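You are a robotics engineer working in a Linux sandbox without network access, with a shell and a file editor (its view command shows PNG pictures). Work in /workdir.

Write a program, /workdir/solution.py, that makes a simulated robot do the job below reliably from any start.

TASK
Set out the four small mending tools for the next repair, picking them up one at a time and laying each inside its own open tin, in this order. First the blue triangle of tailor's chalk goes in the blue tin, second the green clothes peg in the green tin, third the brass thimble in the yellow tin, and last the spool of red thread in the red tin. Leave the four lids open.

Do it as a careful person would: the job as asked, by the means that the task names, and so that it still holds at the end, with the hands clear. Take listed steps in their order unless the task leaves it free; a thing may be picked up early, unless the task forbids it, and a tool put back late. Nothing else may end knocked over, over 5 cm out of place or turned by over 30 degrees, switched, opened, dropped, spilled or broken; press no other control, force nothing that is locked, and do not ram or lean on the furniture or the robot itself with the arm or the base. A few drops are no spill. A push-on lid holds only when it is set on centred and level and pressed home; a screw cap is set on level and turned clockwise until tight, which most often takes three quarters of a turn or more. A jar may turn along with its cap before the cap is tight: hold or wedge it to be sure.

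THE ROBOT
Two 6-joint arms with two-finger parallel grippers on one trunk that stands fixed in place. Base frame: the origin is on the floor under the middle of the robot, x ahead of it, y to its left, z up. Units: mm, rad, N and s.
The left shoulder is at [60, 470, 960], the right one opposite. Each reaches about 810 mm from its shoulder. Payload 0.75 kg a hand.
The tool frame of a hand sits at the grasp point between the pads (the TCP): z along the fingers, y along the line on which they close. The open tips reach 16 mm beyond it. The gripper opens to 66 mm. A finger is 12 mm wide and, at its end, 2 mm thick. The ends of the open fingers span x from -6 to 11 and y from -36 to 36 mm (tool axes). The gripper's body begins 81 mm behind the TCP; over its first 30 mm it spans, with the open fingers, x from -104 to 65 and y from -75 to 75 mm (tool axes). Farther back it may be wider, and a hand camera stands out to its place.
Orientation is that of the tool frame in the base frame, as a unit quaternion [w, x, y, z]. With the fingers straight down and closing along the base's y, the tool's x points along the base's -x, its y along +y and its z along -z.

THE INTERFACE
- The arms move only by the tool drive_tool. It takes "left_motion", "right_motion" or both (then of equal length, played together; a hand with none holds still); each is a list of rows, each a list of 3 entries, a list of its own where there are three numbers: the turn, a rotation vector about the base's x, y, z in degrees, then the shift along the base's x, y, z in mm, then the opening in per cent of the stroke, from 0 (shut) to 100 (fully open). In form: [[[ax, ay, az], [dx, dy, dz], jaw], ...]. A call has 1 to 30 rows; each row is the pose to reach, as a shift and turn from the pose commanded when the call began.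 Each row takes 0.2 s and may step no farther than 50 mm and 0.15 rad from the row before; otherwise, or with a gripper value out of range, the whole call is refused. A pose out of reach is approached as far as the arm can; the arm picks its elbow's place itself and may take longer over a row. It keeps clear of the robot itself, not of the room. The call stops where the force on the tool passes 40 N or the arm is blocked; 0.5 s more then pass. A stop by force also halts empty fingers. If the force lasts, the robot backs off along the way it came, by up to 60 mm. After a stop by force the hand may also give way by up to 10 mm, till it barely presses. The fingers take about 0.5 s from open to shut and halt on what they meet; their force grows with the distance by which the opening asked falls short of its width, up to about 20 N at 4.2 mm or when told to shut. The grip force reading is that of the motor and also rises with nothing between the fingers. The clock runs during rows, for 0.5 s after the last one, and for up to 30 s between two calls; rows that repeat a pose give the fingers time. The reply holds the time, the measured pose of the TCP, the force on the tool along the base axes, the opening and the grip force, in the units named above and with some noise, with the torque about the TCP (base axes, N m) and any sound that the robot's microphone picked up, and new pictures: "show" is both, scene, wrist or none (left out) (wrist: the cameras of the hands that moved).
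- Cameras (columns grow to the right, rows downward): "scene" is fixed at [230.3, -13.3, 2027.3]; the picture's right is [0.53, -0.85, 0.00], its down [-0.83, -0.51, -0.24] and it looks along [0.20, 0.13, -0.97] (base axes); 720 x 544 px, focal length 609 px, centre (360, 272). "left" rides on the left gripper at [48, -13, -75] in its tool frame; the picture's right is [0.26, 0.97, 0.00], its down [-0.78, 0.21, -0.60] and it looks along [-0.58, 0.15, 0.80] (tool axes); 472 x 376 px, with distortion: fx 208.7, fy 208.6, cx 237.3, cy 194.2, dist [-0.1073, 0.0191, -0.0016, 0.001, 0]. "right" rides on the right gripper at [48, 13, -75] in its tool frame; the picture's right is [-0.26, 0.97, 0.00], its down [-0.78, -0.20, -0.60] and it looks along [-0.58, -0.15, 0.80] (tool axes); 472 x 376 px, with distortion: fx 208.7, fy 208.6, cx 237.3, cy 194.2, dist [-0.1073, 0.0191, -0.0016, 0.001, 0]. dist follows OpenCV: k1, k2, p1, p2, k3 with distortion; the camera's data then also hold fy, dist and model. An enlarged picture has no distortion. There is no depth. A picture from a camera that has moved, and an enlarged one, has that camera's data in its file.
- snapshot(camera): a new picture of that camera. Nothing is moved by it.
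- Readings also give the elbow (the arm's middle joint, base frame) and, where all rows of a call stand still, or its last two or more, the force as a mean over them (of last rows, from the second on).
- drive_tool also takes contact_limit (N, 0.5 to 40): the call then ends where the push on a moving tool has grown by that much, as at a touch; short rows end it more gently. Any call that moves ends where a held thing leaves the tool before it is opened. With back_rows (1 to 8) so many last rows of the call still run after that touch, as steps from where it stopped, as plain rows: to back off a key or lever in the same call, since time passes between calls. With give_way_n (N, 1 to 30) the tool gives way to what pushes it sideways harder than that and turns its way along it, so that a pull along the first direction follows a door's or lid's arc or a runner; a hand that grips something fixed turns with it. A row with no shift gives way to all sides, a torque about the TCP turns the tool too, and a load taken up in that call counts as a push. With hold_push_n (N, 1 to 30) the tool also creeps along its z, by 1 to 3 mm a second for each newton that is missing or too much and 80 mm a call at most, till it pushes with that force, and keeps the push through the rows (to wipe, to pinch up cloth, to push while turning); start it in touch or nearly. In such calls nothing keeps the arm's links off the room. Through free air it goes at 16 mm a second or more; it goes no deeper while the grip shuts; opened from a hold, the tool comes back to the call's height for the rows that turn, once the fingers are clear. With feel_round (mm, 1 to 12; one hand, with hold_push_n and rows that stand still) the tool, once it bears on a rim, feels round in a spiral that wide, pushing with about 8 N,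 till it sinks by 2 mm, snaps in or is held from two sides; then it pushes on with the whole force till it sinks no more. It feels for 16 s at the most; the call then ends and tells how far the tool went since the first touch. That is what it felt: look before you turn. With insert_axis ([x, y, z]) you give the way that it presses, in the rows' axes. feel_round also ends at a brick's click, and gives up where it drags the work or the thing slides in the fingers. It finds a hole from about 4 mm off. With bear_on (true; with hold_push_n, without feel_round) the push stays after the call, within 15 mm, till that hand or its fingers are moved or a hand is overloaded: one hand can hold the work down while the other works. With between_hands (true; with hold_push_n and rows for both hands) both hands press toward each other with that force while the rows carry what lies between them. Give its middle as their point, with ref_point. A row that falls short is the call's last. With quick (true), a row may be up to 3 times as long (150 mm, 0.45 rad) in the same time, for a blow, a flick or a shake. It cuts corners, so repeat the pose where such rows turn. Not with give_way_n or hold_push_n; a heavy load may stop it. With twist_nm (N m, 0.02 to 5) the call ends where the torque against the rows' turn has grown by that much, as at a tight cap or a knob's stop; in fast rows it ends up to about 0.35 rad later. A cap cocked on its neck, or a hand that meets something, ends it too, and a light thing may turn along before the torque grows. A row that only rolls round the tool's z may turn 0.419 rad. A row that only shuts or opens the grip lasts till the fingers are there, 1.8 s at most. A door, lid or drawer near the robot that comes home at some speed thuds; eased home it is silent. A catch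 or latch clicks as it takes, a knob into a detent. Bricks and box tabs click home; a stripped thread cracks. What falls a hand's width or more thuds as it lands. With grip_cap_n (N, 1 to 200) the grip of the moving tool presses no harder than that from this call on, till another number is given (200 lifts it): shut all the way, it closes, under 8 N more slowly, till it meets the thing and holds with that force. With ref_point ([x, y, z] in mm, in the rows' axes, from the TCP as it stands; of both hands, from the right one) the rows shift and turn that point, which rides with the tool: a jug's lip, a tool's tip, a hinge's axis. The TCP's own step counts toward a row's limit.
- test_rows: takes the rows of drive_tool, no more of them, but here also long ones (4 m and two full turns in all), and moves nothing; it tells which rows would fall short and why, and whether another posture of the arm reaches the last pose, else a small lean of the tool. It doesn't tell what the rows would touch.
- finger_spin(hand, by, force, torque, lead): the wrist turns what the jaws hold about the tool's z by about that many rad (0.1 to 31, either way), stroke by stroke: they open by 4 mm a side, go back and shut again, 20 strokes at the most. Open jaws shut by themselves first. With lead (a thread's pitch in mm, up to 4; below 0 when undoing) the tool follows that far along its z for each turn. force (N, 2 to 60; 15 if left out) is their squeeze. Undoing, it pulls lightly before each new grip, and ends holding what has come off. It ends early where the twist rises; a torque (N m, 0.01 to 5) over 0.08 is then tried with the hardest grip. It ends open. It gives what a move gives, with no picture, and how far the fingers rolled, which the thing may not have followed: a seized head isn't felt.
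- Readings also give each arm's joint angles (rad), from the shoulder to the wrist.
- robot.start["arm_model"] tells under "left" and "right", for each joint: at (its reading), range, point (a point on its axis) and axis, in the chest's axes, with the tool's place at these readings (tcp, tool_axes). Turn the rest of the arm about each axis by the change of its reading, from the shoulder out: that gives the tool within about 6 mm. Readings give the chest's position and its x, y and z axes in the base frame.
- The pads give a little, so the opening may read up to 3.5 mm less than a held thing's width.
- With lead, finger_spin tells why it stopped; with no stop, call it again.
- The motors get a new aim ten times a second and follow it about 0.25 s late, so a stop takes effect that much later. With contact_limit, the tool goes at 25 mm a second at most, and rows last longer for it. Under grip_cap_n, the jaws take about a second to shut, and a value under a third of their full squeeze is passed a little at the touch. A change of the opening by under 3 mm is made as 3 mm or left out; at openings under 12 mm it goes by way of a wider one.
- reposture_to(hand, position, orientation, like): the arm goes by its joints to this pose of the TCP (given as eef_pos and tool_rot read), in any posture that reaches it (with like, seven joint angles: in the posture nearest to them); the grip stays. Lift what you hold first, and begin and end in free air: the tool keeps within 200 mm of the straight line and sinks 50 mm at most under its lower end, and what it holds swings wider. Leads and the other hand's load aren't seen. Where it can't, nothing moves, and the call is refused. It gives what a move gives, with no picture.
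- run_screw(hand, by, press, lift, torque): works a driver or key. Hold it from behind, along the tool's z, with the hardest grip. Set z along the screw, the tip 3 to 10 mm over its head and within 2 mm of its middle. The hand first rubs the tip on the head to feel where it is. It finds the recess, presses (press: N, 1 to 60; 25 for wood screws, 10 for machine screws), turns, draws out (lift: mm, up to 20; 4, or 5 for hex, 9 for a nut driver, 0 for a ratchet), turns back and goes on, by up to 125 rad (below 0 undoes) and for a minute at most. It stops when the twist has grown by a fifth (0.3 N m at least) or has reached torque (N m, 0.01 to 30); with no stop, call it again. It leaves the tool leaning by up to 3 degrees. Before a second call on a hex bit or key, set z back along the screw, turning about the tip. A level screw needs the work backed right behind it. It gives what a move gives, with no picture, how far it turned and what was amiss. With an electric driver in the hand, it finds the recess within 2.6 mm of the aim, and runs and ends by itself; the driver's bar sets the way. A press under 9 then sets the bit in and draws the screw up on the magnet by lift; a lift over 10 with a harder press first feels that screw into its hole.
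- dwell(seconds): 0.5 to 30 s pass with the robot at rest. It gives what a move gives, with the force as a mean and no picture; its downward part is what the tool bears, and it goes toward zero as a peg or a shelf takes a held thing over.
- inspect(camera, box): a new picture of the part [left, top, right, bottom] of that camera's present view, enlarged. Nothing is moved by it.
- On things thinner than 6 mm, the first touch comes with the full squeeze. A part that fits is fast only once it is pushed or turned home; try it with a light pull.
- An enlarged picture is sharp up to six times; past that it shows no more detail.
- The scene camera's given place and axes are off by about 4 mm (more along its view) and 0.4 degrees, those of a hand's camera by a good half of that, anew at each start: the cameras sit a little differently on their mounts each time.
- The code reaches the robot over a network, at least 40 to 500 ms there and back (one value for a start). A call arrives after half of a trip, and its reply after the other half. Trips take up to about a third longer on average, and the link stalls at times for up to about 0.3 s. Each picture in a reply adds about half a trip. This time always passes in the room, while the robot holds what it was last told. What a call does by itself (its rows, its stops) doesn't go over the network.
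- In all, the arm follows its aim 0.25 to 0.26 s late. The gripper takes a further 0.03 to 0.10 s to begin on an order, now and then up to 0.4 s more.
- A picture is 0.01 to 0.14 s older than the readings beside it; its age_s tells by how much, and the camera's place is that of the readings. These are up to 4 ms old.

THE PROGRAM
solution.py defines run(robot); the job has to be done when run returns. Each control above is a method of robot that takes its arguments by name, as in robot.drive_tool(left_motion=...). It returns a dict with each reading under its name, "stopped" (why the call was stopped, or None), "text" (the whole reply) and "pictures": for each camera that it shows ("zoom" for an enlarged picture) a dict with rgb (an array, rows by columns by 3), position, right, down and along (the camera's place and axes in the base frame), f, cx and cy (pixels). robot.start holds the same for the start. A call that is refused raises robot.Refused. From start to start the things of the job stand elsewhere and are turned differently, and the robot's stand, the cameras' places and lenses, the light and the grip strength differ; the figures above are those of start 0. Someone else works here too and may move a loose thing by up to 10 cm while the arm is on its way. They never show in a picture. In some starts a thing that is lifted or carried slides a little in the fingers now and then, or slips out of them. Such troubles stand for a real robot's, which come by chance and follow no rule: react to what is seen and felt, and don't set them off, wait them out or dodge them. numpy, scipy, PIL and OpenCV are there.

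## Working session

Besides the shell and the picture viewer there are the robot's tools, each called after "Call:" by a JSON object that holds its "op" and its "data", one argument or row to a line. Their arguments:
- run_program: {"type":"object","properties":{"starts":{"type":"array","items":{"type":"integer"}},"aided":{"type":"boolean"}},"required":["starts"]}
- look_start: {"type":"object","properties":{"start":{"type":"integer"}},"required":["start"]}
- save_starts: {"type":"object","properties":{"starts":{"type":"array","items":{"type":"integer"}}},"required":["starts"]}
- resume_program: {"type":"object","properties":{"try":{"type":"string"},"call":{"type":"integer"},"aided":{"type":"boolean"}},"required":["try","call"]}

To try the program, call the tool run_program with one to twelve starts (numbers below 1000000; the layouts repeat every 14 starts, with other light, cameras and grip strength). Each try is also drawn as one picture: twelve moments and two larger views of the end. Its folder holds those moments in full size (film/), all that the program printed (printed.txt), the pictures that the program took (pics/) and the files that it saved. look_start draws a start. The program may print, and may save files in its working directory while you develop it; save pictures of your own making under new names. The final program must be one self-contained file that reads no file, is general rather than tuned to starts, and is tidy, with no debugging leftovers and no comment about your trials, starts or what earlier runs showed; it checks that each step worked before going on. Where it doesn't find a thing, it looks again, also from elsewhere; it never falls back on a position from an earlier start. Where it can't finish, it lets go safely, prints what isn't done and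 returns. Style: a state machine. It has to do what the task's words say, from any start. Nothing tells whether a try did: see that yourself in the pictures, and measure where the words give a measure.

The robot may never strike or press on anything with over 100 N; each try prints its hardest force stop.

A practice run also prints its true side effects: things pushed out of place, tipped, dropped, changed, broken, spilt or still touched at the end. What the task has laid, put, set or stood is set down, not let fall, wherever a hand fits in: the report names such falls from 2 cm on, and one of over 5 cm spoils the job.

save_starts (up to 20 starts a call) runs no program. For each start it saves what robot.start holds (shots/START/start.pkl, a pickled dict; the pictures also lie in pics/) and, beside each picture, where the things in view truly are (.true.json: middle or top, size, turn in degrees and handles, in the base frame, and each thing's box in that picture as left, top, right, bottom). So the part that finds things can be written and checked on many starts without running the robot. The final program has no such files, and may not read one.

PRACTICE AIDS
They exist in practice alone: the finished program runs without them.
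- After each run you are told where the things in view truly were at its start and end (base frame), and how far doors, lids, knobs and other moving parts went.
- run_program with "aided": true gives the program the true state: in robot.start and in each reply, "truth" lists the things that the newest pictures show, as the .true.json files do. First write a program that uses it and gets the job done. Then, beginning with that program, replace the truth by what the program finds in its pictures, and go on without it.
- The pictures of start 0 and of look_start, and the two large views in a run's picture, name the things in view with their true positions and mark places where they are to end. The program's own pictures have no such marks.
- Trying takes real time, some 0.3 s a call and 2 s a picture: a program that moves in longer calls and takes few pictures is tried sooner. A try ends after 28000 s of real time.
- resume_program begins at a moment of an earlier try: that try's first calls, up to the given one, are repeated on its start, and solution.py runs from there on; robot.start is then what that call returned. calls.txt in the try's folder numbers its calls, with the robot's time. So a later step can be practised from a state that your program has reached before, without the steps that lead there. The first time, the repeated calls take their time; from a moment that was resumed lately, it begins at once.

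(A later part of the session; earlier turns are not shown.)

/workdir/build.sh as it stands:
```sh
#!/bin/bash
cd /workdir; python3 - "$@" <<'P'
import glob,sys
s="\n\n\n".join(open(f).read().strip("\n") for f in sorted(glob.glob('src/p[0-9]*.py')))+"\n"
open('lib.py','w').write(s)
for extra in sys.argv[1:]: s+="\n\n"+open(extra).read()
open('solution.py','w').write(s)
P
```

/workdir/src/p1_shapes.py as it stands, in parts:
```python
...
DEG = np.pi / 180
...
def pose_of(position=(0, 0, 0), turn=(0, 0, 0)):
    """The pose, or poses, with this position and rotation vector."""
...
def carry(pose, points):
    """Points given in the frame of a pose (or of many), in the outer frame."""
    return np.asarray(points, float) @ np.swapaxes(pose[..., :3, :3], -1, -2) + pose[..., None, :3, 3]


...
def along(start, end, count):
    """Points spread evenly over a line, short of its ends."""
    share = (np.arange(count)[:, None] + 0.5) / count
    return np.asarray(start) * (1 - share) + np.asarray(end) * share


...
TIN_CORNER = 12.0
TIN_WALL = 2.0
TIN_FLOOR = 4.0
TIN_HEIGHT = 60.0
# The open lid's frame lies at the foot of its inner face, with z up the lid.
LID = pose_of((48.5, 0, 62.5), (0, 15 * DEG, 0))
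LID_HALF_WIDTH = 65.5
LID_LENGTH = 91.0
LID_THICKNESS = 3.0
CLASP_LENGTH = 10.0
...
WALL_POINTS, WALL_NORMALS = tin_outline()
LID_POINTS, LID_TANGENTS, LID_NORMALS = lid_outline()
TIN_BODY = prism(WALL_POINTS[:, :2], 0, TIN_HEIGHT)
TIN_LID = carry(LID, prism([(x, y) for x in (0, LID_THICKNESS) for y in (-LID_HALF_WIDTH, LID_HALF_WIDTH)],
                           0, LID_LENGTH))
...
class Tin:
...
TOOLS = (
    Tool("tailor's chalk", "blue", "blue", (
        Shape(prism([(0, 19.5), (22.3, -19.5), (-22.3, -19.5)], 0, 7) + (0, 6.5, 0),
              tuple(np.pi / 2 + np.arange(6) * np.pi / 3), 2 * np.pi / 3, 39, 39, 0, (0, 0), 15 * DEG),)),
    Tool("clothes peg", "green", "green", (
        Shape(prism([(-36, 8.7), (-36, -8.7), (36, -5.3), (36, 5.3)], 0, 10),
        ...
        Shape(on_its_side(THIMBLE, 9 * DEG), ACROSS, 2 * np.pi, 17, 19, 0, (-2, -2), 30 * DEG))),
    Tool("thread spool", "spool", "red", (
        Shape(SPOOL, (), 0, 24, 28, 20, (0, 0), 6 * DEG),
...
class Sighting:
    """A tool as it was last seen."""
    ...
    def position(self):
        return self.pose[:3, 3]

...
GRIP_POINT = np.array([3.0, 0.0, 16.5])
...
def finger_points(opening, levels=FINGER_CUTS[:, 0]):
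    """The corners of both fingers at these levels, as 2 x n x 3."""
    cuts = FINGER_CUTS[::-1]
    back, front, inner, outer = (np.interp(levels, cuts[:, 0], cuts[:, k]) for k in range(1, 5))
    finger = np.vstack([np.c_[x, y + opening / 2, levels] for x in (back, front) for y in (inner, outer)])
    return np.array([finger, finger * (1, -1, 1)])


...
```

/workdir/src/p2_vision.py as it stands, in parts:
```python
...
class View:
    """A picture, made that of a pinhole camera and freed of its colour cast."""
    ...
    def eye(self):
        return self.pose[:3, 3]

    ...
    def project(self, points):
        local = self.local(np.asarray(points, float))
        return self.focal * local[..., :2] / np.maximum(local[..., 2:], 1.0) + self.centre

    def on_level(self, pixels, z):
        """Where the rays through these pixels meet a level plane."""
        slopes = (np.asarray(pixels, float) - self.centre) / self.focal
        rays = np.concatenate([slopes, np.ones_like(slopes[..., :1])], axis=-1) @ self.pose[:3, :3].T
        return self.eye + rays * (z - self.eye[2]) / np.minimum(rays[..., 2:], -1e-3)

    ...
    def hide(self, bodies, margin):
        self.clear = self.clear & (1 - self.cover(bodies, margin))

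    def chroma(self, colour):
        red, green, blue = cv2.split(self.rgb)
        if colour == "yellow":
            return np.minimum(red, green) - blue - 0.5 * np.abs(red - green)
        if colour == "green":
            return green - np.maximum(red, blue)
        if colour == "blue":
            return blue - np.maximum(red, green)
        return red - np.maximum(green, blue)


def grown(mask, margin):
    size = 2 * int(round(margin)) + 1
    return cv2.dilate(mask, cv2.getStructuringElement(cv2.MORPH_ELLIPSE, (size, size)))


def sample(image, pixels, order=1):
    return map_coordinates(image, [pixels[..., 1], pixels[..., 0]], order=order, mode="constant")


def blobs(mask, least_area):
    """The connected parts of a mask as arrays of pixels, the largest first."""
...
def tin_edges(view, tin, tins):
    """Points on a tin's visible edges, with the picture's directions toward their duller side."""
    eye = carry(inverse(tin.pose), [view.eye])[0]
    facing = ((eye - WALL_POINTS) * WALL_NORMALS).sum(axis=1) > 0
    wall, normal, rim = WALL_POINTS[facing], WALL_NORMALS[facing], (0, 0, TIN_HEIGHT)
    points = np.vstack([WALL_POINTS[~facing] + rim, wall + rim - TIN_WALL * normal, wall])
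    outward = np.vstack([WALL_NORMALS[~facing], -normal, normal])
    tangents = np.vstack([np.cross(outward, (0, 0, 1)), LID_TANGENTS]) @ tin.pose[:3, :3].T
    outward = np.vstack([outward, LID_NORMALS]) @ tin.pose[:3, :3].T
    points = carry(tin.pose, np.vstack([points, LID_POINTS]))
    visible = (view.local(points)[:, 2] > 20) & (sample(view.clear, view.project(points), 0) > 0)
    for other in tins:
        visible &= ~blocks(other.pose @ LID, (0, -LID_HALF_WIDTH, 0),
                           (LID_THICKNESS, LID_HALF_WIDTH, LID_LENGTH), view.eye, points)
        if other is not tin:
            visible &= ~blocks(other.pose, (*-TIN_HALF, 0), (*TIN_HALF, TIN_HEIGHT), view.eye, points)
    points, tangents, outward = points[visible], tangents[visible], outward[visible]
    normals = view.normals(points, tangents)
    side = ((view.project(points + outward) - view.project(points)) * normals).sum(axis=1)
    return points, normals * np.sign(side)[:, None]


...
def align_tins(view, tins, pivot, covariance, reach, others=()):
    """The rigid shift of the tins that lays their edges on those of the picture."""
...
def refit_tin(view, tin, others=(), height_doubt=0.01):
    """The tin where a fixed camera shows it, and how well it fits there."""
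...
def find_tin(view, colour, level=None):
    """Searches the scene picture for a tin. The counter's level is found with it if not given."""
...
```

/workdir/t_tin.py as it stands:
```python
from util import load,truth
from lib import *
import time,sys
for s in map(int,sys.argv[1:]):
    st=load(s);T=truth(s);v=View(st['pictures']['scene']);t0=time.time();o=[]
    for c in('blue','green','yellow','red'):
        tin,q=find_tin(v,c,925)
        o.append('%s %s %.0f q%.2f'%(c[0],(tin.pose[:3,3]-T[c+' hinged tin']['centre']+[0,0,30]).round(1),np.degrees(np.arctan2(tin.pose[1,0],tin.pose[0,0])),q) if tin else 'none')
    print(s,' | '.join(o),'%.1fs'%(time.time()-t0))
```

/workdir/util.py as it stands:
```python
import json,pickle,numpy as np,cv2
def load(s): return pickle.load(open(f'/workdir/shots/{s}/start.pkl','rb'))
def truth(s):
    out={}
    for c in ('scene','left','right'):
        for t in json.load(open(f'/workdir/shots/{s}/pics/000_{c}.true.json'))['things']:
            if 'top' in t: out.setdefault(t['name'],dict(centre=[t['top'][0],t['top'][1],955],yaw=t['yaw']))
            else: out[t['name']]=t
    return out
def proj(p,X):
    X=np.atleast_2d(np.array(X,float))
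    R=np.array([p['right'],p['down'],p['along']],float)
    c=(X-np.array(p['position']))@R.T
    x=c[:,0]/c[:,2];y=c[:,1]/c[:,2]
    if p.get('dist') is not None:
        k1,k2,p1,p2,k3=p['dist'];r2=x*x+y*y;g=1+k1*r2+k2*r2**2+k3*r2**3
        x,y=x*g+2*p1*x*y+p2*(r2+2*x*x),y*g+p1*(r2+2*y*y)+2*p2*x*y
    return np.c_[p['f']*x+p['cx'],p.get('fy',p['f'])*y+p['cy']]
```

```bash
cd /workdir; python3 - <<'E'
s=open('src/p2_vision.py').read()
s=s.replace("        return red - np.maximum(green, blue)\n","        return red - np.maximum(green, blue) - np.abs(green - blue)\n")
open('src/p2_vision.py','w').write(s)
E
./build.sh; python3 t_tin.py $(seq 0 19) | cut -d'|' -f1,4; cat > draw.py <<'E'
from lib import *
def show(v,gamma=.8): return (255*np.clip(v.rgb[:,:,::-1]/255,0,1)**gamma).astype(np.uint8).copy()
def dots(im,uv,c=(255,0,255),r=1):
    for u in uv:
        if np.abs(u).max()<3000: cv2.circle(im,(int(u[0]*16),int(u[1]*16)),int(r*16),c,-1,cv2.LINE_AA,4)
def poly(im,o,c=(0,255,255)):
    if o is not None: cv2.polylines(im,[(o*16).astype(np.int32)],True,c,1,cv2.LINE_AA,4)
def sheet(ims,n,f,size=None):
    if size: ims=[cv2.resize(i,size,interpolation=cv2.INTER_AREA) for i in ims]
    ims=list(ims)+[np.zeros_like(ims[0])]*(-len(ims)%n)
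    cv2.imwrite(f,np.vstack([np.hstack(ims[i:i+n]) for i in range(0,len(ims),n)]))
def text(im,t,y=14): cv2.putText(im,t,(3,y),0,.45,(0,255,0),1,cv2.LINE_AA)
E
python3 - <<'E'
from util import pickle,truth
from draw import *
ims=[]
for s in (11,9):
    st,LOG=pickle.load(open(f'runs/004_start{s}/log.pkl','rb'))
    v=View(LOG[1][4]['pictures']['scene'])
    for c in ('blue','green','yellow','red'):
        tin,q=find_tin(v,c);print(s,c,tin.pose[:3,3].round(1),q)
    tin,q=find_tin(v,'green',925)
    v=View(LOG[-1][4]['pictures']['zoom']);tin,q=refit_tin(v,tin,height_doubt=10);print(tin.pose[:3,3],q)
    im=show(v);dots(im,v.project(tin_edges(v,tin,[tin])[0]),r=1.3);ims.append(im)
sheet(ims,2,'v/a.png')
E
```

```text
0 b [-2.8  3.8 -0. ] -1 q0.82 | r [-2.5  1.2  0. ] 0 q0.93 1.8s
1 b [ 1.4 -0.6 -0. ] -0 q0.86 | r [ 0.6 -0.2  0. ] -1 q0.73 2.0s
2 b [4.  0.4 0. ] -0 q0.86 | r [ 3.8 -1.4  0. ] -0 q0.81 1.6s
3 b [-3.7 -6.9  0. ] -0 q0.95 | r [-4.8 -5.2 -0. ] -0 q0.74 1.9s
4 b [ 1. -7.  0.] 0 q0.65 | r [-0.2 -7.3  0. ] 0 q0.79 1.7s
5 b [3.8 0.2 0. ] -0 q0.72 | r [2.5 1.1 0. ] -1 q0.71 1.7s
6 b [2.1 0.6 0. ] -1 q0.81 | r [-0.3  0.6  0. ] -0 q0.80 1.6s
7 b [ 3.7 11.7 -0. ] -1 q0.81 | r [ 1.  12.2 -0. ] -0 q0.79 1.9s
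8 b [2.  5.3 0. ] -1 q0.81 | r [0.8 4.1 0. ] -1 q0.75 1.6s
9 b [-2.4  8.   0. ] -0 q0.60 | r [389.  498.2   0. ] -91 q0.29 1.9s
10 b [-1.6  3.7 -0. ] -1 q0.67 | r [ 0.5 -0.2  0. ] -0 q0.83 1.7s
11 b [-2.2 -5.8 -0. ] -2 q0.72 | r [-2.4 -5.8  0. ] -0 q0.94 2.0s
12 b [-0.5  1.8  0. ] -1 q0.87 | r [-0.8  1.6 -0. ] -0 q0.81 1.6s
13 b [ -4.6 -12.5   0. ] -0 q0.75 | r [ -6.  -13.7   0. ] -0 q0.71 1.9s
14 b [-4.3  1.1 -0. ] -0 q0.73 | r [-7.4  0.1  0. ] 0 q0.79 1.7s
15 b [-3.4  7.7 -0. ] 0 q0.99 | r [-3.6 15.  -0. ] -0 q0.85 2.2s
16 b [-7.1 -1.6  0. ] 0 q0.74 | r [-6.3 -2.8  0. ] 0 q0.71 1.7s
17 b [-5.5 -3.5 -0. ] -0 q0.74 | r [-5.9 -1.3 -0. ] 0 q0.83 1.9s
18 b [-0.6 -4.   0. ] -0 q0.88 | r [-0.5 -6.3  0. ] -0 q0.82 1.7s
19 b [-0.1  6.7  0. ] -1 q0.67 | r [-2.4  4.2  0. ] -1 q0.77 1.9s
11 blue [426.8 239.3 943.1] 0.7161290322580646
11 green [431.7  90.7 930.7] 0.9743589743589743
11 yellow [431.6 -67.  929.9] 0.9354838709677419
11 red [ 430.5 -226.7  931.5] 0.967741935483871
[438.04059846  97.42236523 913.73209588] 0.6730769230769231
9 blue [380.3 216.9 934.5] 0.7987012987012987
9 green [380.1  57.2 934.2] 0.9861111111111112
9 yellow [ 380.4 -102.2  929.8] 0.8580645161290322
9 red [ 379.5 -260.1  931. ] 0.8589743589743589
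[381.94052247  57.0557812  924.82703014] 0.75
```

View /workdir/v/a.png

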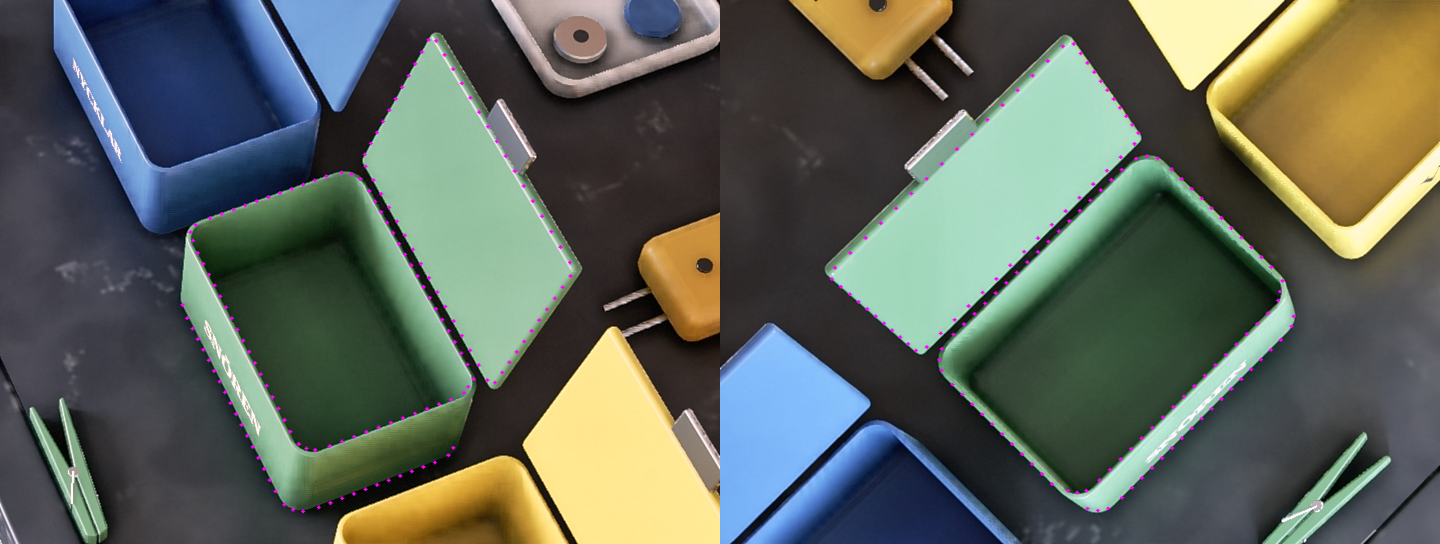

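```bash
cd /workdir; python3 - <<'E'
s=open('src/p2_vision.py').read()
s=s.replace("""    points = np.vstack([WALL_POINTS[~facing] + rim, wall + rim - TIN_WALL * normal, wall])
""","""    behind = (((eye - LID_POINTS) * LID_NORMALS).sum(axis=1) > 0) == ((eye - LID[:3, 3]) @ LID[:3, 0] < 0)
    points = np.vstack([WALL_POINTS[~facing] + rim, wall + rim - TIN_WALL * normal, wall + (0, 0, TIN_FOOT),
                        LID_POINTS + np.outer(behind, LID_THICKNESS * LID[:3, 0])])
""").replace("points = carry(tin.pose, np.vstack([points, LID_POINTS]))","points = carry(tin.pose, points)")
open('src/p2_vision.py','w').write(s)
s=open('src/p1_shapes.py').read()
s=s.replace("TIN_FLOOR = 4.0\n","TIN_FOOT = 1.5\nTIN_FLOOR = 4.0\n").replace("LID_THICKNESS = 3.0","LID_THICKNESS = 4.0").replace("(48.5, 0, 62.5)","(47.8, 0, 62.5)").replace("LID_LENGTH = 91.0","LID_LENGTH = 90.0")
open('src/p1_shapes.py','w').write(s)
E
./build.sh; cat > fitmodel.py <<'E'
from util import pickle,truth,load
from draw import *
import lib
from scipy.optimize import least_squares
def tins_of(s):
    T=truth(s);return [Tin(c,pose_of(T[c+' hinged tin']['centre'][:2]+[925])) for c in('blue','green','yellow','red')]
def handview(r,h):
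    q=r[h+'_tool_rot'];T=np.eye(4);T[:3,:3]=Rotation.from_quat(q[1:]+q[:1]).as_matrix();T[:3,3]=r[h+'_eef_pos']
    v=View(r['pictures'][h]);v.hide([carry(T,f) for f in finger_points(r[h+'_opening'])],10);return v,T
if __name__=='__main__':
  V=[]
  for s in (11,9):
    st,LOG=pickle.load(open(f'runs/004_start{s}/log.pkl','rb'))
    v=View(LOG[1][4]['pictures']['scene']);tin,q=find_tin(v,'green',925)
    v=View(LOG[-1][4]['pictures']['zoom']);tin,q=refit_tin(v,tin);V.append((v,[tin],tin.pose[:3,3],np.zeros(6),[.3,.3,.1,100,100,10]))
  ims=[]
  items=[(s,h,load(s)) for s in range(3,20) for h in('left','right')]+[(10,'left',x[4]) for x in pickle.load(open('runs/002_start10/log.pkl','rb'))[1] if 'left' in (x[4].get('pictures') or {})]
  for s,h,r in items:
    if abs(r[h+'_eef_pos'][1])>400: continue
    v,T=handview(r,h);tins=tins_of(s);piv=carry(T,[GRIP_POINT])[0]
    f=align_tins(v,tins,piv,np.diag(np.array([8,8,8,3*DEG,3*DEG,3*DEG])**2),20)
    print(s,h,T[:3,3].round(),f.shift[:3].round(1),np.degrees(f.shift[3:]).round(1),{k[0]:(f.count[k],round(float(x),2)) for k,x in f.found.items()})
    V.append((v,tins,piv,f.shift,[.05]*3+[5]*3))
  def setm(m):
    lib.LID=pose_of((m[0],0,m[1]),(0,15*DEG,0));lib.LID_HALF_WIDTH=m[2];lib.LID_LENGTH=m[3];lib.LID_THICKNESS=m[4];lib.TIN_FOOT=m[5];lib.TIN_WALL=m[6]
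    c=np.array([(0,-1,0),(0,1,0),(0,1,1),(0,-1,1)])*(0,m[2],m[3])
    lib.LID_POINTS=carry(lib.LID,np.vstack([along(a,b,n) for a,b,n in zip(c,np.roll(c,-1,0),(16,11,16,11))]))
  m0=np.array([47.8,62.5,65.5,90,4,1.5,2]);O=[]
  for v,tins,piv,sh,w in V:
    for tin in tins:
        setm(m0);P,n=tin_edges(v,tin,tins)
        if len(P)<30: continue
        D=[]
        for k in range(7):
            m=m0.copy();m[k]+=1e-4;setm(m);D.append((tin_edges(v,tin,tins)[0]-P)/1e-4)
        u=v.project(carry(pose_of(piv+sh[:3],sh[3:]),P-piv));W=6 if v.focal>1000 else 3;ts=np.arange(-W,W+.01,.1);im=cv2.GaussianBlur(np.maximum(v.chroma(tin.colour),0),(0,0),.8)
        uu=u[:,None]+ts[:,None]*n[:,None];g=sample(im,uu-n[:,None])-sample(im,uu+n[:,None]);j=g.argmax(1)
        O.append((id(v),v,P,np.array(D),n,uu[np.arange(len(j)),j],(g.max(1)>6)&(j>0)&(j<len(ts)-1),piv))
  ix={id(x[0]):i for i,x in enumerate(V)}
  def res(x):
    o=[]
    for i,v,P,D,n,u,ok,piv in O:
        sh=x[7+6*ix[i]:13+6*ix[i]];o.append(((v.project(carry(pose_of(piv+sh[:3],sh[3:]),P+np.tensordot(x[:7],D,1)-piv))-u)*n).sum(1)*ok)
    return np.concatenate(o+[x[7:]*np.concatenate([y[4] for y in V])])
  r=least_squares(res,np.r_[np.zeros(7),np.concatenate([x[3] for x in V])],loss='soft_l1',f_scale=.5,max_nfev=8)
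  print((m0+r.x[:7]).round(2),np.median(np.abs(r.fun)))
E
time python3 fitmodel.py
```

```text
3 left [ 268.  111. 1171.] [-0.8 -1.6 -2.9] [ 0.1 -1.2 -0.8] {'b': (91, 0.88), 'g': (133, 0.99), 'y': (0, 0.0), 'r': (0, 0.0)}
3 right [ 264. -122. 1172.] [-7.8  3.6  1.8] [ 2.2 -0.7 -1.1] {'b': (0, 0.0), 'g': (0, 0.0), 'y': (93, 0.92), 'r': (131, 0.93)}
4 left [ 267.  114. 1172.] [-2.2 -4.1 -2.3] [-1.  -1.4 -2.6] {'b': (92, 0.85), 'g': (130, 0.78), 'y': (0, 0.0), 'r': (0, 0.0)}
5 right [ 268. -112. 1172.] [ 5.8 -1.2 -1.1] [-1.2 -2.3 -2.7] {'b': (0, 0.0), 'g': (12, 1.0), 'y': (144, 0.85), 'r': (81, 0.85)}
6 right [ 293. -200. 1173.] [-2.  -7.1 -1.6] [0.2 2.1 1.9] {'b': (9, 0.89), 'g': (0, 0.0), 'y': (102, 0.95), 'r': (99, 0.9)}
7 right [ 263. -123. 1171.] [-0.6 -4.9  5. ] [-2.7 -1.4  0.5] {'b': (0, 0.0), 'g': (17, 1.0), 'y': (145, 0.96), 'r': (109, 0.9)}
8 right [ 308. -177. 1172.] [-0.6  1.5 -1.7] [ 0.2 -0.2  0.8] {'b': (0, 0.0), 'g': (0, 0.0), 'y': (83, 0.96), 'r': (139, 0.91)}
9 left [ 276.   94. 1171.] [ -9.8 -12.8  -0.3] [-3.7 -2.  -1.9] {'b': (98, 0.95), 'g': (100, 0.84), 'y': (44, 0.89), 'r': (15, 0.13)}
9 right [ 266. -115. 1171.] [-3.5  5.6 -3. ] [ 1.4 -1.4  0.7] {'b': (23, 0.61), 'g': (20, 1.0), 'y': (129, 0.91), 'r': (78, 0.94)}
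10 left [ 274.   96. 1172.] [ 0.8  1.4 -4.8] [ 0.3 -1.5 -0.9] {'b': (136, 0.65), 'g': (121, 0.98), 'y': (0, 0.0), 'r': (0, 0.0)}
10 right [ 261. -126. 1172.] [-3.1 -2.1 -0.1] [-0.7 -0.8 -1.6] {'b': (0, 0.0), 'g': (12, 1.0), 'y': (145, 0.98), 'r': (127, 0.77)}
11 left [ 306.  180. 1172.] [-0.8  2.  -0.6] [ 1.7 -0.8 -2.4] {'b': (135, 0.7), 'g': (77, 0.86), 'y': (27, 0.96), 'r': (4, 1.0)}
12 right [ 256. -134. 1172.] [-0.3 -0.9 -1.3] [1.  1.9 0.4] {'b': (0, 0.0), 'g': (50, 0.66), 'y': (144, 0.97), 'r': (68, 0.99)}
13 left [ 308.  175. 1172.] [-3.9 -1.  -1.2] [-1.   0.1  0.3] {'b': (125, 0.88), 'g': (73, 0.93), 'y': (27, 0.96), 'r': (5, 0.8)}
13 right [ 272. -101. 1172.] [ 0.2 -6.4  1.2] [-1.8  1.4  1.5] {'b': (4, 1.0), 'g': (0, 0.0), 'y': (100, 0.91), 'r': (108, 0.81)}
14 left [ 287.  209. 1172.] [ 0.1  0.7 -3. ] [-0.6  0.   1.6] {'b': (155, 0.74), 'g': (125, 0.97), 'y': (0, 0.0), 'r': (0, 0.0)}
15 right [ 302. -290. 1203.] [-5.   4.   4.2] [ 1.4 -1.3 -0.8] {'b': (0, 0.0), 'g': (0, 0.0), 'y': (89, 0.81), 'r': (151, 0.96)}
16 right [ 254. -140. 1172.] [-6.5  3.1  1.9] [ 2.3  0.6 -1.7] {'b': (0, 0.0), 'g': (66, 0.79), 'y': (145, 0.98), 'r': (120, 0.83)}
17 left [ 263.  123. 1172.] [-1.9 -1.4 -4.7] [ 0.1 -1.1 -0.7] {'b': (99, 0.85), 'g': (124, 0.98), 'y': (0, 0.0), 'r': (0, 0.0)}
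18 left [ 261.  126. 1171.] [-0.4 -2.2 -1.5] [-0.8 -1.  -2.2] {'b': (99, 0.93), 'g': (129, 0.91), 'y': (0, 0.0), 'r': (0, 0.0)}
18 right [ 263. -123. 1172.] [-2.4  1.2  0.7] [ 0.4 -1.6 -1.4] {'b': (0, 0.0), 'g': (0, 0.0), 'y': (88, 0.99), 'r': (135, 0.97)}
19 left [ 264.  121. 1171.] [-1.2 -0.4 -4.2] [ 0.3 -1.8 -1. ] {'b': (138, 0.78), 'g': (85, 0.98), 'y': (0, 0.0), 'r': (0, 0.0)}
19 right [ 262. -124. 1171.] [ 0.9 -0.9 -3. ] [-0.8 -2.2 -2.1] {'b': (0, 0.0), 'g': (0, 0.0), 'y': (133, 0.98), 'r': (93, 0.8)}
10 left [ 367.  266. 1094.] [ 2.1  2.3 -3.6] [ 1.3 -1.  -0.9] {'b': (84, 0.98), 'g': (0, 0.0), 'y': (0, 0.0), 'r': (0, 0.0)}
10 left [ 366.  268. 1034.] [ 4.2  1.3 -6. ] [ 1.  -0.4 -1.1] {'b': (71, 0.97), 'g': (0, 0.0), 'y': (0, 0.0), 'r': (0, 0.0)}
10 left [ 365.  268. 1003.] [ 4.4  0.4 -5.5] [ 1.1 -0.9 -1.1] {'b': (65, 0.98), 'g': (0, 0.0), 'y': (0, 0.0), 'r': (0, 0.0)}
10 left [ 365.  269. 1000.] [ 3.4  1.5 -2.7] [ 0.6 -0.6 -0.9] {'b': (28, 0.89), 'g': (0, 0.0), 'y': (0, 0.0), 'r': (0, 0.0)}
10 left [ 363.  269. 1000.] [ 4.2  1.7 -4.2] [ 1.  -0.7 -2.3] {'b': (127, 0.97), 'g': (35, 0.66), 'y': (0, 0.0), 'r': (0, 0.0)}
10 left [365. 268. 997.] [ 2.  -0.9  0.5] [ 1.2 -0.6 -1.5] {'b': (81, 0.81), 'g': (0, 0.0), 'y': (0, 0.0), 'r': (0, 0.0)}
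10 left [ 361.  270. 1004.] [ 4.9  0.5 -4.6] [ 1.1 -0.8 -1.1] {'b': (66, 1.0), 'g': (0, 0.0), 'y': (0, 0.0), 'r': (0, 0.0)}
10 left [364. 269. 980.] [ 4.6  0.4 -7. ] [ 0.9 -0.9 -1.3] {'b': (63, 0.97), 'g': (0, 0.0), 'y': (0, 0.0), 'r': (0, 0.0)}
10 left [364. 269. 960.] [ 4.4 -0.6 -4.5] [ 1.1 -0.8 -1.1] {'b': (63, 0.92), 'g': (0, 0.0), 'y': (0, 0.0), 'r': (0, 0.0)}
10 left [365. 269. 942.] [ 4.4 -0.9 -4.3] [ 0.9 -0.9 -1.2] {'b': (57, 0.93), 'g': (0, 0.0), 'y': (0, 0.0), 'r': (0, 0.0)}
10 left [361. 271. 966.] [ 4.6 -0.1 -2.4] [ 1.  -0.7 -1.2] {'b': (60, 0.93), 'g': (0, 0.0), 'y': (0, 0.0), 'r': (0, 0.0)}
10 left [363. 270. 967.] [ 4.7 -0.9 -4.1] [ 0.9 -0.7 -0.9] {'b': (62, 0.87), 'g': (0, 0.0), 'y': (0, 0.0), 'r': (0, 0.0)}
10 left [ 364.  269. 1014.] [ 4.9  1.5 -3.6] [ 1.3 -0.8 -1.4] {'b': (66, 1.0), 'g': (0, 0.0), 'y': (0, 0.0), 'r': (0, 0.0)}
10 left [ 364.  269. 1016.] [ 3.8  1.1 -2.3] [ 0.7 -0.1 -1.2] {'b': (41, 1.0), 'g': (0, 0.0), 'y': (0, 0.0), 'r': (0, 0.0)}
10 left [ 364.  269. 1017.] [ 2.4 -1.2 -4.4] [ 0.5  0.1 -0.5] {'b': (3, 0.67), 'g': (31, 0.81), 'y': (0, 0.0), 'r': (0, 0.0)}
[50.22 62.02 66.11 91.4   1.77  6.87  3.  ] 0.28626555205629917
real	0m6.841s
user	0m7.175s
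sys	0m0.624s
```

```bash
cd /workdir
python3 - <<'E'
s=open('src/p1_shapes.py').read()
s=s.replace("TIN_FOOT = 1.5","TIN_FOOT = 5.0").replace("LID_THICKNESS = 4.0","LID_THICKNESS = 3.0").replace("(47.8, 0, 62.5)","(49.3, 0, 62.0)").replace("LID_LENGTH = 90.0","LID_LENGTH = 91.0").replace("LID_HALF_WIDTH = 65.5","LID_HALF_WIDTH = 66.0").replace("TIN_WALL = 2.0","TIN_WALL = 2.5")
open('src/p1_shapes.py','w').write(s)
E
cat > src/p3_tools.py <<'E'
def evidence_of(view, tool):
    """For each pixel, from -1 to 1, how much it looks like the tool rather than the counter."""
    rgb = cv2.GaussianBlur(view.rgb, (0, 0), 0.7)
    red, green, blue = cv2.split(rgb)
    bright = rgb.max(axis=2) + 25
    if tool.look == "blue":
        likeness = (blue - np.maximum(red, green)) / bright / 0.2
    elif tool.look == "green":
        likeness = (green - np.maximum(red, blue)) / bright / 0.13
    elif tool.look == "brass":
        likeness = (np.minimum(red, 1.3 * green) - blue) / bright / 0.3
    else:
        counter = np.median(bright[view.clear > 0]) - 25 if view.clear.any() else 50
        likeness = np.maximum((red - np.maximum(green, blue)) / bright / 0.18,
                              rgb.min(axis=2) / min(70 + 1.1 * counter, 200))
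    return np.clip(3 * (likeness - 1), -1, 1)


class Silhouettes:
    """Scores the outlines of convex bodies against the evidence round a place in a picture."""

    def __init__(self, view, evidence, place, radius=75):
        self.view = view
        scale = view.scale(place)
        self.step = max(1, int(scale / 1.5))
        self.scale = scale / self.step
        middle, size = view.project(place), np.array(evidence.shape[::-1])
        self.corner = np.clip(middle - radius * scale, 0, size - 2).astype(int)
        end = np.clip(middle + radius * scale, self.corner + 2, size).astype(int)
        window = np.s_[self.corner[1]:end[1]:self.step, self.corner[0]:end[0]:self.step]
        self.known = np.ascontiguousarray(view.clear[window])
        gap = 2 * int(round(5 * self.scale)) + 1
        evidence = np.where(self.known, evidence[window], -1).astype(np.float32)
        evidence = cv2.morphologyEx(evidence, cv2.MORPH_CLOSE,
                                    cv2.getStructuringElement(cv2.MORPH_ELLIPSE, (gap, gap)))
        self.evidence = evidence * self.known
        self.sums = np.pad(np.pad(self.evidence, 1).cumsum(axis=1), ((0, 0), (0, 1)), mode="edge")

    def outline(self, points):
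        pixels = (self.view.project(points) - self.corner) / self.step
        return cv2.convexHull(pixels.astype(np.float32))[:, 0]

    def score(self, points):
        """The evidence inside the outline in square mm, summed along the outline."""
        outline = self.outline(points)
        outline = np.vstack([outline, outline[:1]])
        length = np.r_[0, np.linalg.norm(np.diff(outline, axis=0), axis=1).cumsum()]
        stations = np.linspace(0, length[-1], 161)
        x, y = (np.interp(stations, length, outline[:, k]) for k in (0, 1))
        sums = map_coordinates(self.sums, [(y[1:] + y[:-1]) / 2 + 1, (x[1:] + x[:-1]) / 2 + 0.5],
                               order=1, mode="nearest")
        return sums @ np.diff(y) / self.scale ** 2

    def match(self, points):
        """How well outline and evidence overlap, from 0 to 1; 0 if the body is mostly hidden."""
        outline = self.outline(points)
        inside = np.zeros_like(self.known)
        cv2.fillConvexPoly(inside, np.round(outline * 16).astype(np.int32), 1, shift=4)
        found = (self.evidence > 0) & (grown(inside, 6 * self.scale) > 0)
        inside = (inside & self.known) > 0
        if inside.sum() < 0.3 * max(cv2.contourArea(outline), 1):
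            return 0.0
        return (found & inside).sum() / (found | inside).sum()

    def best(self, body_at, start, steps):
        """The numbers near start for which body_at gives the best outline, and its score."""
        start = np.asarray(start, float)
        fit = minimize(lambda numbers: -self.score(body_at(numbers)), start, method="Nelder-Mead",
                       options=dict(initial_simplex=np.vstack([start, start + np.diag(steps)]),
                                    xatol=0.1, fatol=0.5))
        return fit.x, -fit.fun


def fit_tool(view, evidence, tool, pixel, level):
    """The resting tool that best explains the blob at this pixel."""
    silhouettes = Silhouettes(view, evidence, view.on_level(pixel, level + 10))
    fits = []
    for shape in tool.shapes:
        def resting(numbers):
            return pose_of((numbers[0], numbers[1], level), (0, 0, numbers[2] * 2 * DEG))

        def body_at(numbers):
            return carry(resting(numbers), shape.points)

        place = view.on_level(pixel, level + shape.height / 2)
        starts = [(*place[:2], yaw / 2 / DEG) for yaw in np.arange(0, shape.period + 1e-6, 15 * DEG)]
        starts.sort(key=lambda numbers: -silhouettes.score(body_at(numbers)))
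        for start in starts[:4]:
            numbers, score = silhouettes.best(body_at, start, (4, 4, 4))
            if not shape.period:
                numbers[2] = 0
                score *= 1.1 if score > 0 else 1
            fits.append((score, shape, resting(numbers)))
    _, shape, pose = max(fits, key=lambda fit: fit[0])
    return Sighting(tool, shape, pose, silhouettes.match(carry(pose, shape.points)))


def spot_tool(view, evidence, tool, level, near, within):
    """What looks like the tool within a distance of a place, the likeliest first."""
    scale = view.scale((near[0], near[1], level))
    gap = 2 * int(round(2.5 * scale)) + 1
    mask = cv2.morphologyEx(((evidence > 0) & (view.clear > 0)).astype(np.uint8), cv2.MORPH_CLOSE,
                            np.ones((gap, gap), np.uint8))
    candidates = []
    for pixels in blobs(mask, 8):
        place = view.on_level(pixels.mean(axis=0), level + 10)
        area = cv2.contourArea(view.outline(tool.shapes[0].points + place - (0, 0, 10)))
        distance = np.linalg.norm(place[:2] - near[:2])
        if distance < within and 0.2 * area < len(pixels) < 3 * area:
            candidates.append((distance, pixels.mean(axis=0)))
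    candidates.sort(key=lambda candidate: candidate[0])
    sightings = [fit_tool(view, evidence, tool, pixel, level) for _, pixel in candidates[:6]]
    return sorted(sightings, key=lambda seen: np.linalg.norm(seen.position[:2] - near[:2]) / 1500 - seen.match)


def tin_bodies(tins):
    return [carry(tin.pose, body) for tin in tins for body in (TIN_BODY, TIN_LID)]
E
./build.sh; cat > t_tool.py <<'E'
from util import load,truth
from draw import *
import time,sys
NM=['tailors chalk','clothes peg','thimble','thread spool']
def truepose(t,k):
    p=pose_of(t['centre'][:2]+[925],(0,0,t['yaw']*DEG))
    return p
if __name__=='__main__':
  ims=[]
  for s in map(int,sys.argv[1:]):
    st=load(s);T=truth(s);v=View(st['pictures']['scene']);t0=time.time();o=[]
    tin,q=find_tin(v,'blue',925);off=tin.pose[:3,3]-T['blue hinged tin']['centre']+[0,0,30]
    tins=[Tin(c,pose_of(T[c+' hinged tin']['centre'][:2]+[925]+off)) for c in('blue','green','yellow','red')]
    v.hide(tin_bodies(tins),3)
    for k,tool in enumerate(TOOLS):
        ev=evidence_of(v,tool);S=spot_tool(v,ev,tool,925,tins[k].pose[:3,3],450)
        if not S: o.append('none');continue
        a=S[0];o.append('%s y%.0f/%.0f s%d m%.2f(%.2f)'%((a.position-off-T[NM[k]]['centre'])[:2].round(),a.yaw/DEG,T[NM[k]]['yaw'],tool.shapes.index(a.shape),a.match,S[1].match if len(S)>1 else 0))
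    print(s,' | '.join(o),'%.1fs'%(time.time()-t0))
E
python3 t_tool.py $(seq 0 29)
```

```text
0 [0. 6.] y83/-160 s0 m0.81(0.46) | [-3. -1.] y90/-90 s0 m0.84(0.00) | [ 2. -2.] y0/-34 s0 m0.88(0.20) | [ 1. -2.] y0/-90 s0 m0.95(0.76) 0.9s
1 [6. 6.] y148/148 s0 m0.86(0.53) | [ 4. -3.] y-138/44 s0 m0.86(0.00) | [ 1. -1.] y0/-90 s0 m0.92(0.00) | [0. 0.] y0/-90 s0 m0.89(0.82) 0.8s
2 [6. 5.] y148/148 s0 m0.87(0.67) | [ 6. -3.] y-98/82 s0 m0.83(0.00) | [ 1. -3.] y0/-90 s0 m0.83(0.69) | [ 1. -1.] y0/-90 s0 m0.93(0.21) 0.6s
3 [5. 7.] y43/160 s0 m0.85(0.65) | [45.  8.] y0/-173 s0 m0.35(0.00) | [2. 1.] y0/-90 s0 m0.85(0.00) | [0. 2.] y0/-90 s0 m0.90(0.77) 0.7s
4 [-5. -0.] y43/-76 s0 m0.84(0.51) | [-0.  5.] y27/-154 s0 m0.83(0.00) | [-0. -1.] y0/-90 s0 m0.86(0.00) | [-0. -0.] y0/-90 s0 m0.93(0.27) 0.6s
5 [8. 4.] y134/133 s0 m0.86(0.00) | [-2.  1.] y91/-90 s0 m0.87(0.00) | [1. 0.] y0/-90 s0 m0.74(0.00) | [169.  23.] y123/-90 s1 m0.90(0.56) 0.6s
6 [-4.  0.] y33/-85 s0 m0.86(0.54) | [ 5. -2.] y-106/74 s0 m0.86(0.00) | [-1.  0.] y0/-90 s0 m0.64(0.00) | [162.  35.] y0/-90 s0 m0.83(0.81) 0.7s
7 [10.  2.] y124/124 s0 m0.84(0.50) | [-3.  1.] y90/-90 s0 m0.86(0.00) | [ 1. -0.] y0/-90 s0 m0.88(0.76) | [ 25. -17.] y149/119 s1 m0.64(0.69) 0.8s
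8 [-5.  3.] y132/-108 s0 m0.86(0.00) | [-4.  1.] y91/-90 s0 m0.84(0.00) | [-1. -2.] y0/3 s0 m0.81(0.66) | [168.  22.] y102/-90 s1 m0.95(0.92) 0.7s
9 [ 0. -0.] y31/169 s0 m0.64(0.52) | [-3. -0.] y91/-90 s0 m0.82(0.00) | [ 1. -1.] y0/-90 s0 m0.87(0.86) | [-5.  1.] y0/-168 s0 m0.44(0.61) 0.9s
10 [-3. -6.] y70/-50 s0 m0.82(0.79) | [-3. -1.] y94/-86 s0 m0.84(0.00) | [ 3. -3.] y0/-90 s0 m0.88(0.00) | [ 2. -4.] y0/-90 s0 m0.86(0.53) 0.8s
11 [ 4. -2.] y75/66 s0 m0.74(0.42) | [ 7. -2.] y-91/87 s0 m0.81(0.00) | [2. 1.] y0/-90 s0 m0.92(0.57) | [1. 1.] y0/-90 s0 m0.94(0.82) 0.8s
12 [-5.  1.] y10/-110 s0 m0.90(0.00) | [ 6. -1.] y-62/119 s0 m0.86(0.00) | [ 1. -2.] y0/-90 s0 m0.84(0.00) | [162.  23.] y126/-90 s1 m0.96(0.94) 0.7s
13 [-4. -2.] y50/-69 s0 m0.80(0.00) | [-3.  1.] y89/-90 s0 m0.82(0.00) | [ 2. -2.] y0/-90 s0 m0.87(0.67) | [-0. -1.] y0/-90 s0 m0.94(0.67) 0.7s
14 [-1.  6.] y80/-160 s0 m0.86(0.53) | [-4.  3.] y90/-90 s0 m0.87(0.00) | [-3. -1.] y0/-34 s0 m0.53(0.50) | [-2. -0.] y0/-90 s0 m0.82(0.39) 0.6s
15 [5. 7.] y31/148 s0 m0.82(0.49) | [ 6. -1.] y-137/44 s0 m0.84(0.00) | [4. 2.] y0/-90 s0 m0.87(0.00) | [3. 5.] y0/-90 s0 m0.90(0.78) 0.8s
16 [6. 6.] y29/148 s0 m0.87(0.00) | [ 5. -4.] y-97/82 s0 m0.87(0.00) | [ 1. -2.] y0/-90 s0 m0.82(0.72) | [ 2. -1.] y0/-90 s0 m0.91(0.20) 0.6s
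17 [5. 7.] y41/160 s0 m0.88(0.00) | [3. 5.] y6/-173 s0 m0.82(0.00) | [1. 1.] y0/-90 s0 m0.88(0.69) | [1. 2.] y0/-90 s0 m0.92(0.83) 0.7s
18 [-7. -1.] y44/-76 s0 m0.82(0.51) | [-2.  4.] y25/-155 s0 m0.85(0.00) | [ 1. -3.] y0/-90 s0 m0.88(0.00) | [-0. -3.] y0/-90 s0 m0.92(0.79) 0.6s
19 [9. 4.] y132/133 s0 m0.84(0.53) | [-4. -0.] y89/-90 s0 m0.84(0.00) | [-1. -2.] y0/-90 s0 m0.80(0.19) | [-2. -2.] y0/-90 s0 m0.88(0.83) 0.8s
20 [-5. -0.] y35/-85 s0 m0.86(0.55) | [ 6. -3.] y-107/74 s0 m0.84(0.00) | [ 1. -2.] y0/-90 s0 m0.89(0.82) | [ 1. -2.] y0/-90 s0 m0.94(0.74) 0.7s
21 [8. 4.] y121/124 s0 m0.87(0.41) | [-1. 20.] y89/-90 s0 m0.71(0.00) | [4. 2.] y0/-90 s0 m0.77(0.46) | [4. 2.] y0/119 s0 m0.85(0.80) 0.8s
22 [-5.  2.] y132/-108 s0 m0.79(0.53) | [-3. 20.] y90/-90 s0 m0.67(0.00) | [ 2. -4.] y0/3 s0 m0.89(0.00) | [ 2. -3.] y0/-90 s0 m0.92(0.82) 0.7s
23 [4. 6.] y51/169 s0 m0.83(0.50) | [-1. -1.] y92/-90 s0 m0.82(0.00) | [ 5. -1.] y0/-90 s0 m0.75(0.00) | [ 3. -2.] y0/-168 s0 m0.80(0.82) 0.8s
24 [-4. -4.] y69/-50 s0 m0.84(0.55) | [-3.  1.] y92/-86 s0 m0.83(0.00) | [ 3. -1.] y0/-90 s0 m0.92(0.46) | [ 1. -1.] y0/-90 s0 m0.93(0.49) 0.8s
25 [ 4. -2.] y70/66 s0 m0.90(0.49) | [ 7. -2.] y-88/87 s0 m0.38(0.00) | [3. 0.] y0/-90 s0 m0.70(0.00) | [3. 1.] y0/-90 s0 m0.83(0.00) 0.6s
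26 [-6.  3.] y131/-110 s0 m0.84(0.47) | [ 8. -1.] y-62/119 s0 m0.86(0.00) | [ 3. -3.] y0/-90 s0 m0.85(0.83) | [ 5. -2.] y0/-90 s0 m0.91(0.75) 0.9s
27 [-12.   2.] y50/-69 s0 m0.70(0.55) | [-5. -1.] y90/-90 s0 m0.88(0.00) | [-0. -3.] y0/-90 s0 m0.83(0.80) | [-1. -3.] y0/-90 s0 m0.91(0.82) 0.7s
28 [-0.  6.] y82/-160 s0 m0.81(0.66) | [-3.  0.] y91/-90 s0 m0.86(0.00) | [187.  66.] y-34/-34 s1 m0.85(0.79) | [ 1. -2.] y0/-90 s0 m0.89(0.21) 0.6s
29 [7. 6.] y149/148 s0 m0.88(0.54) | [ 4. -3.] y-137/44 s0 m0.82(0.00) | [ 1. -0.] y0/-90 s0 m0.91(0.80) | [1. 1.] y0/-90 s0 m0.91(0.78) 0.8s
```

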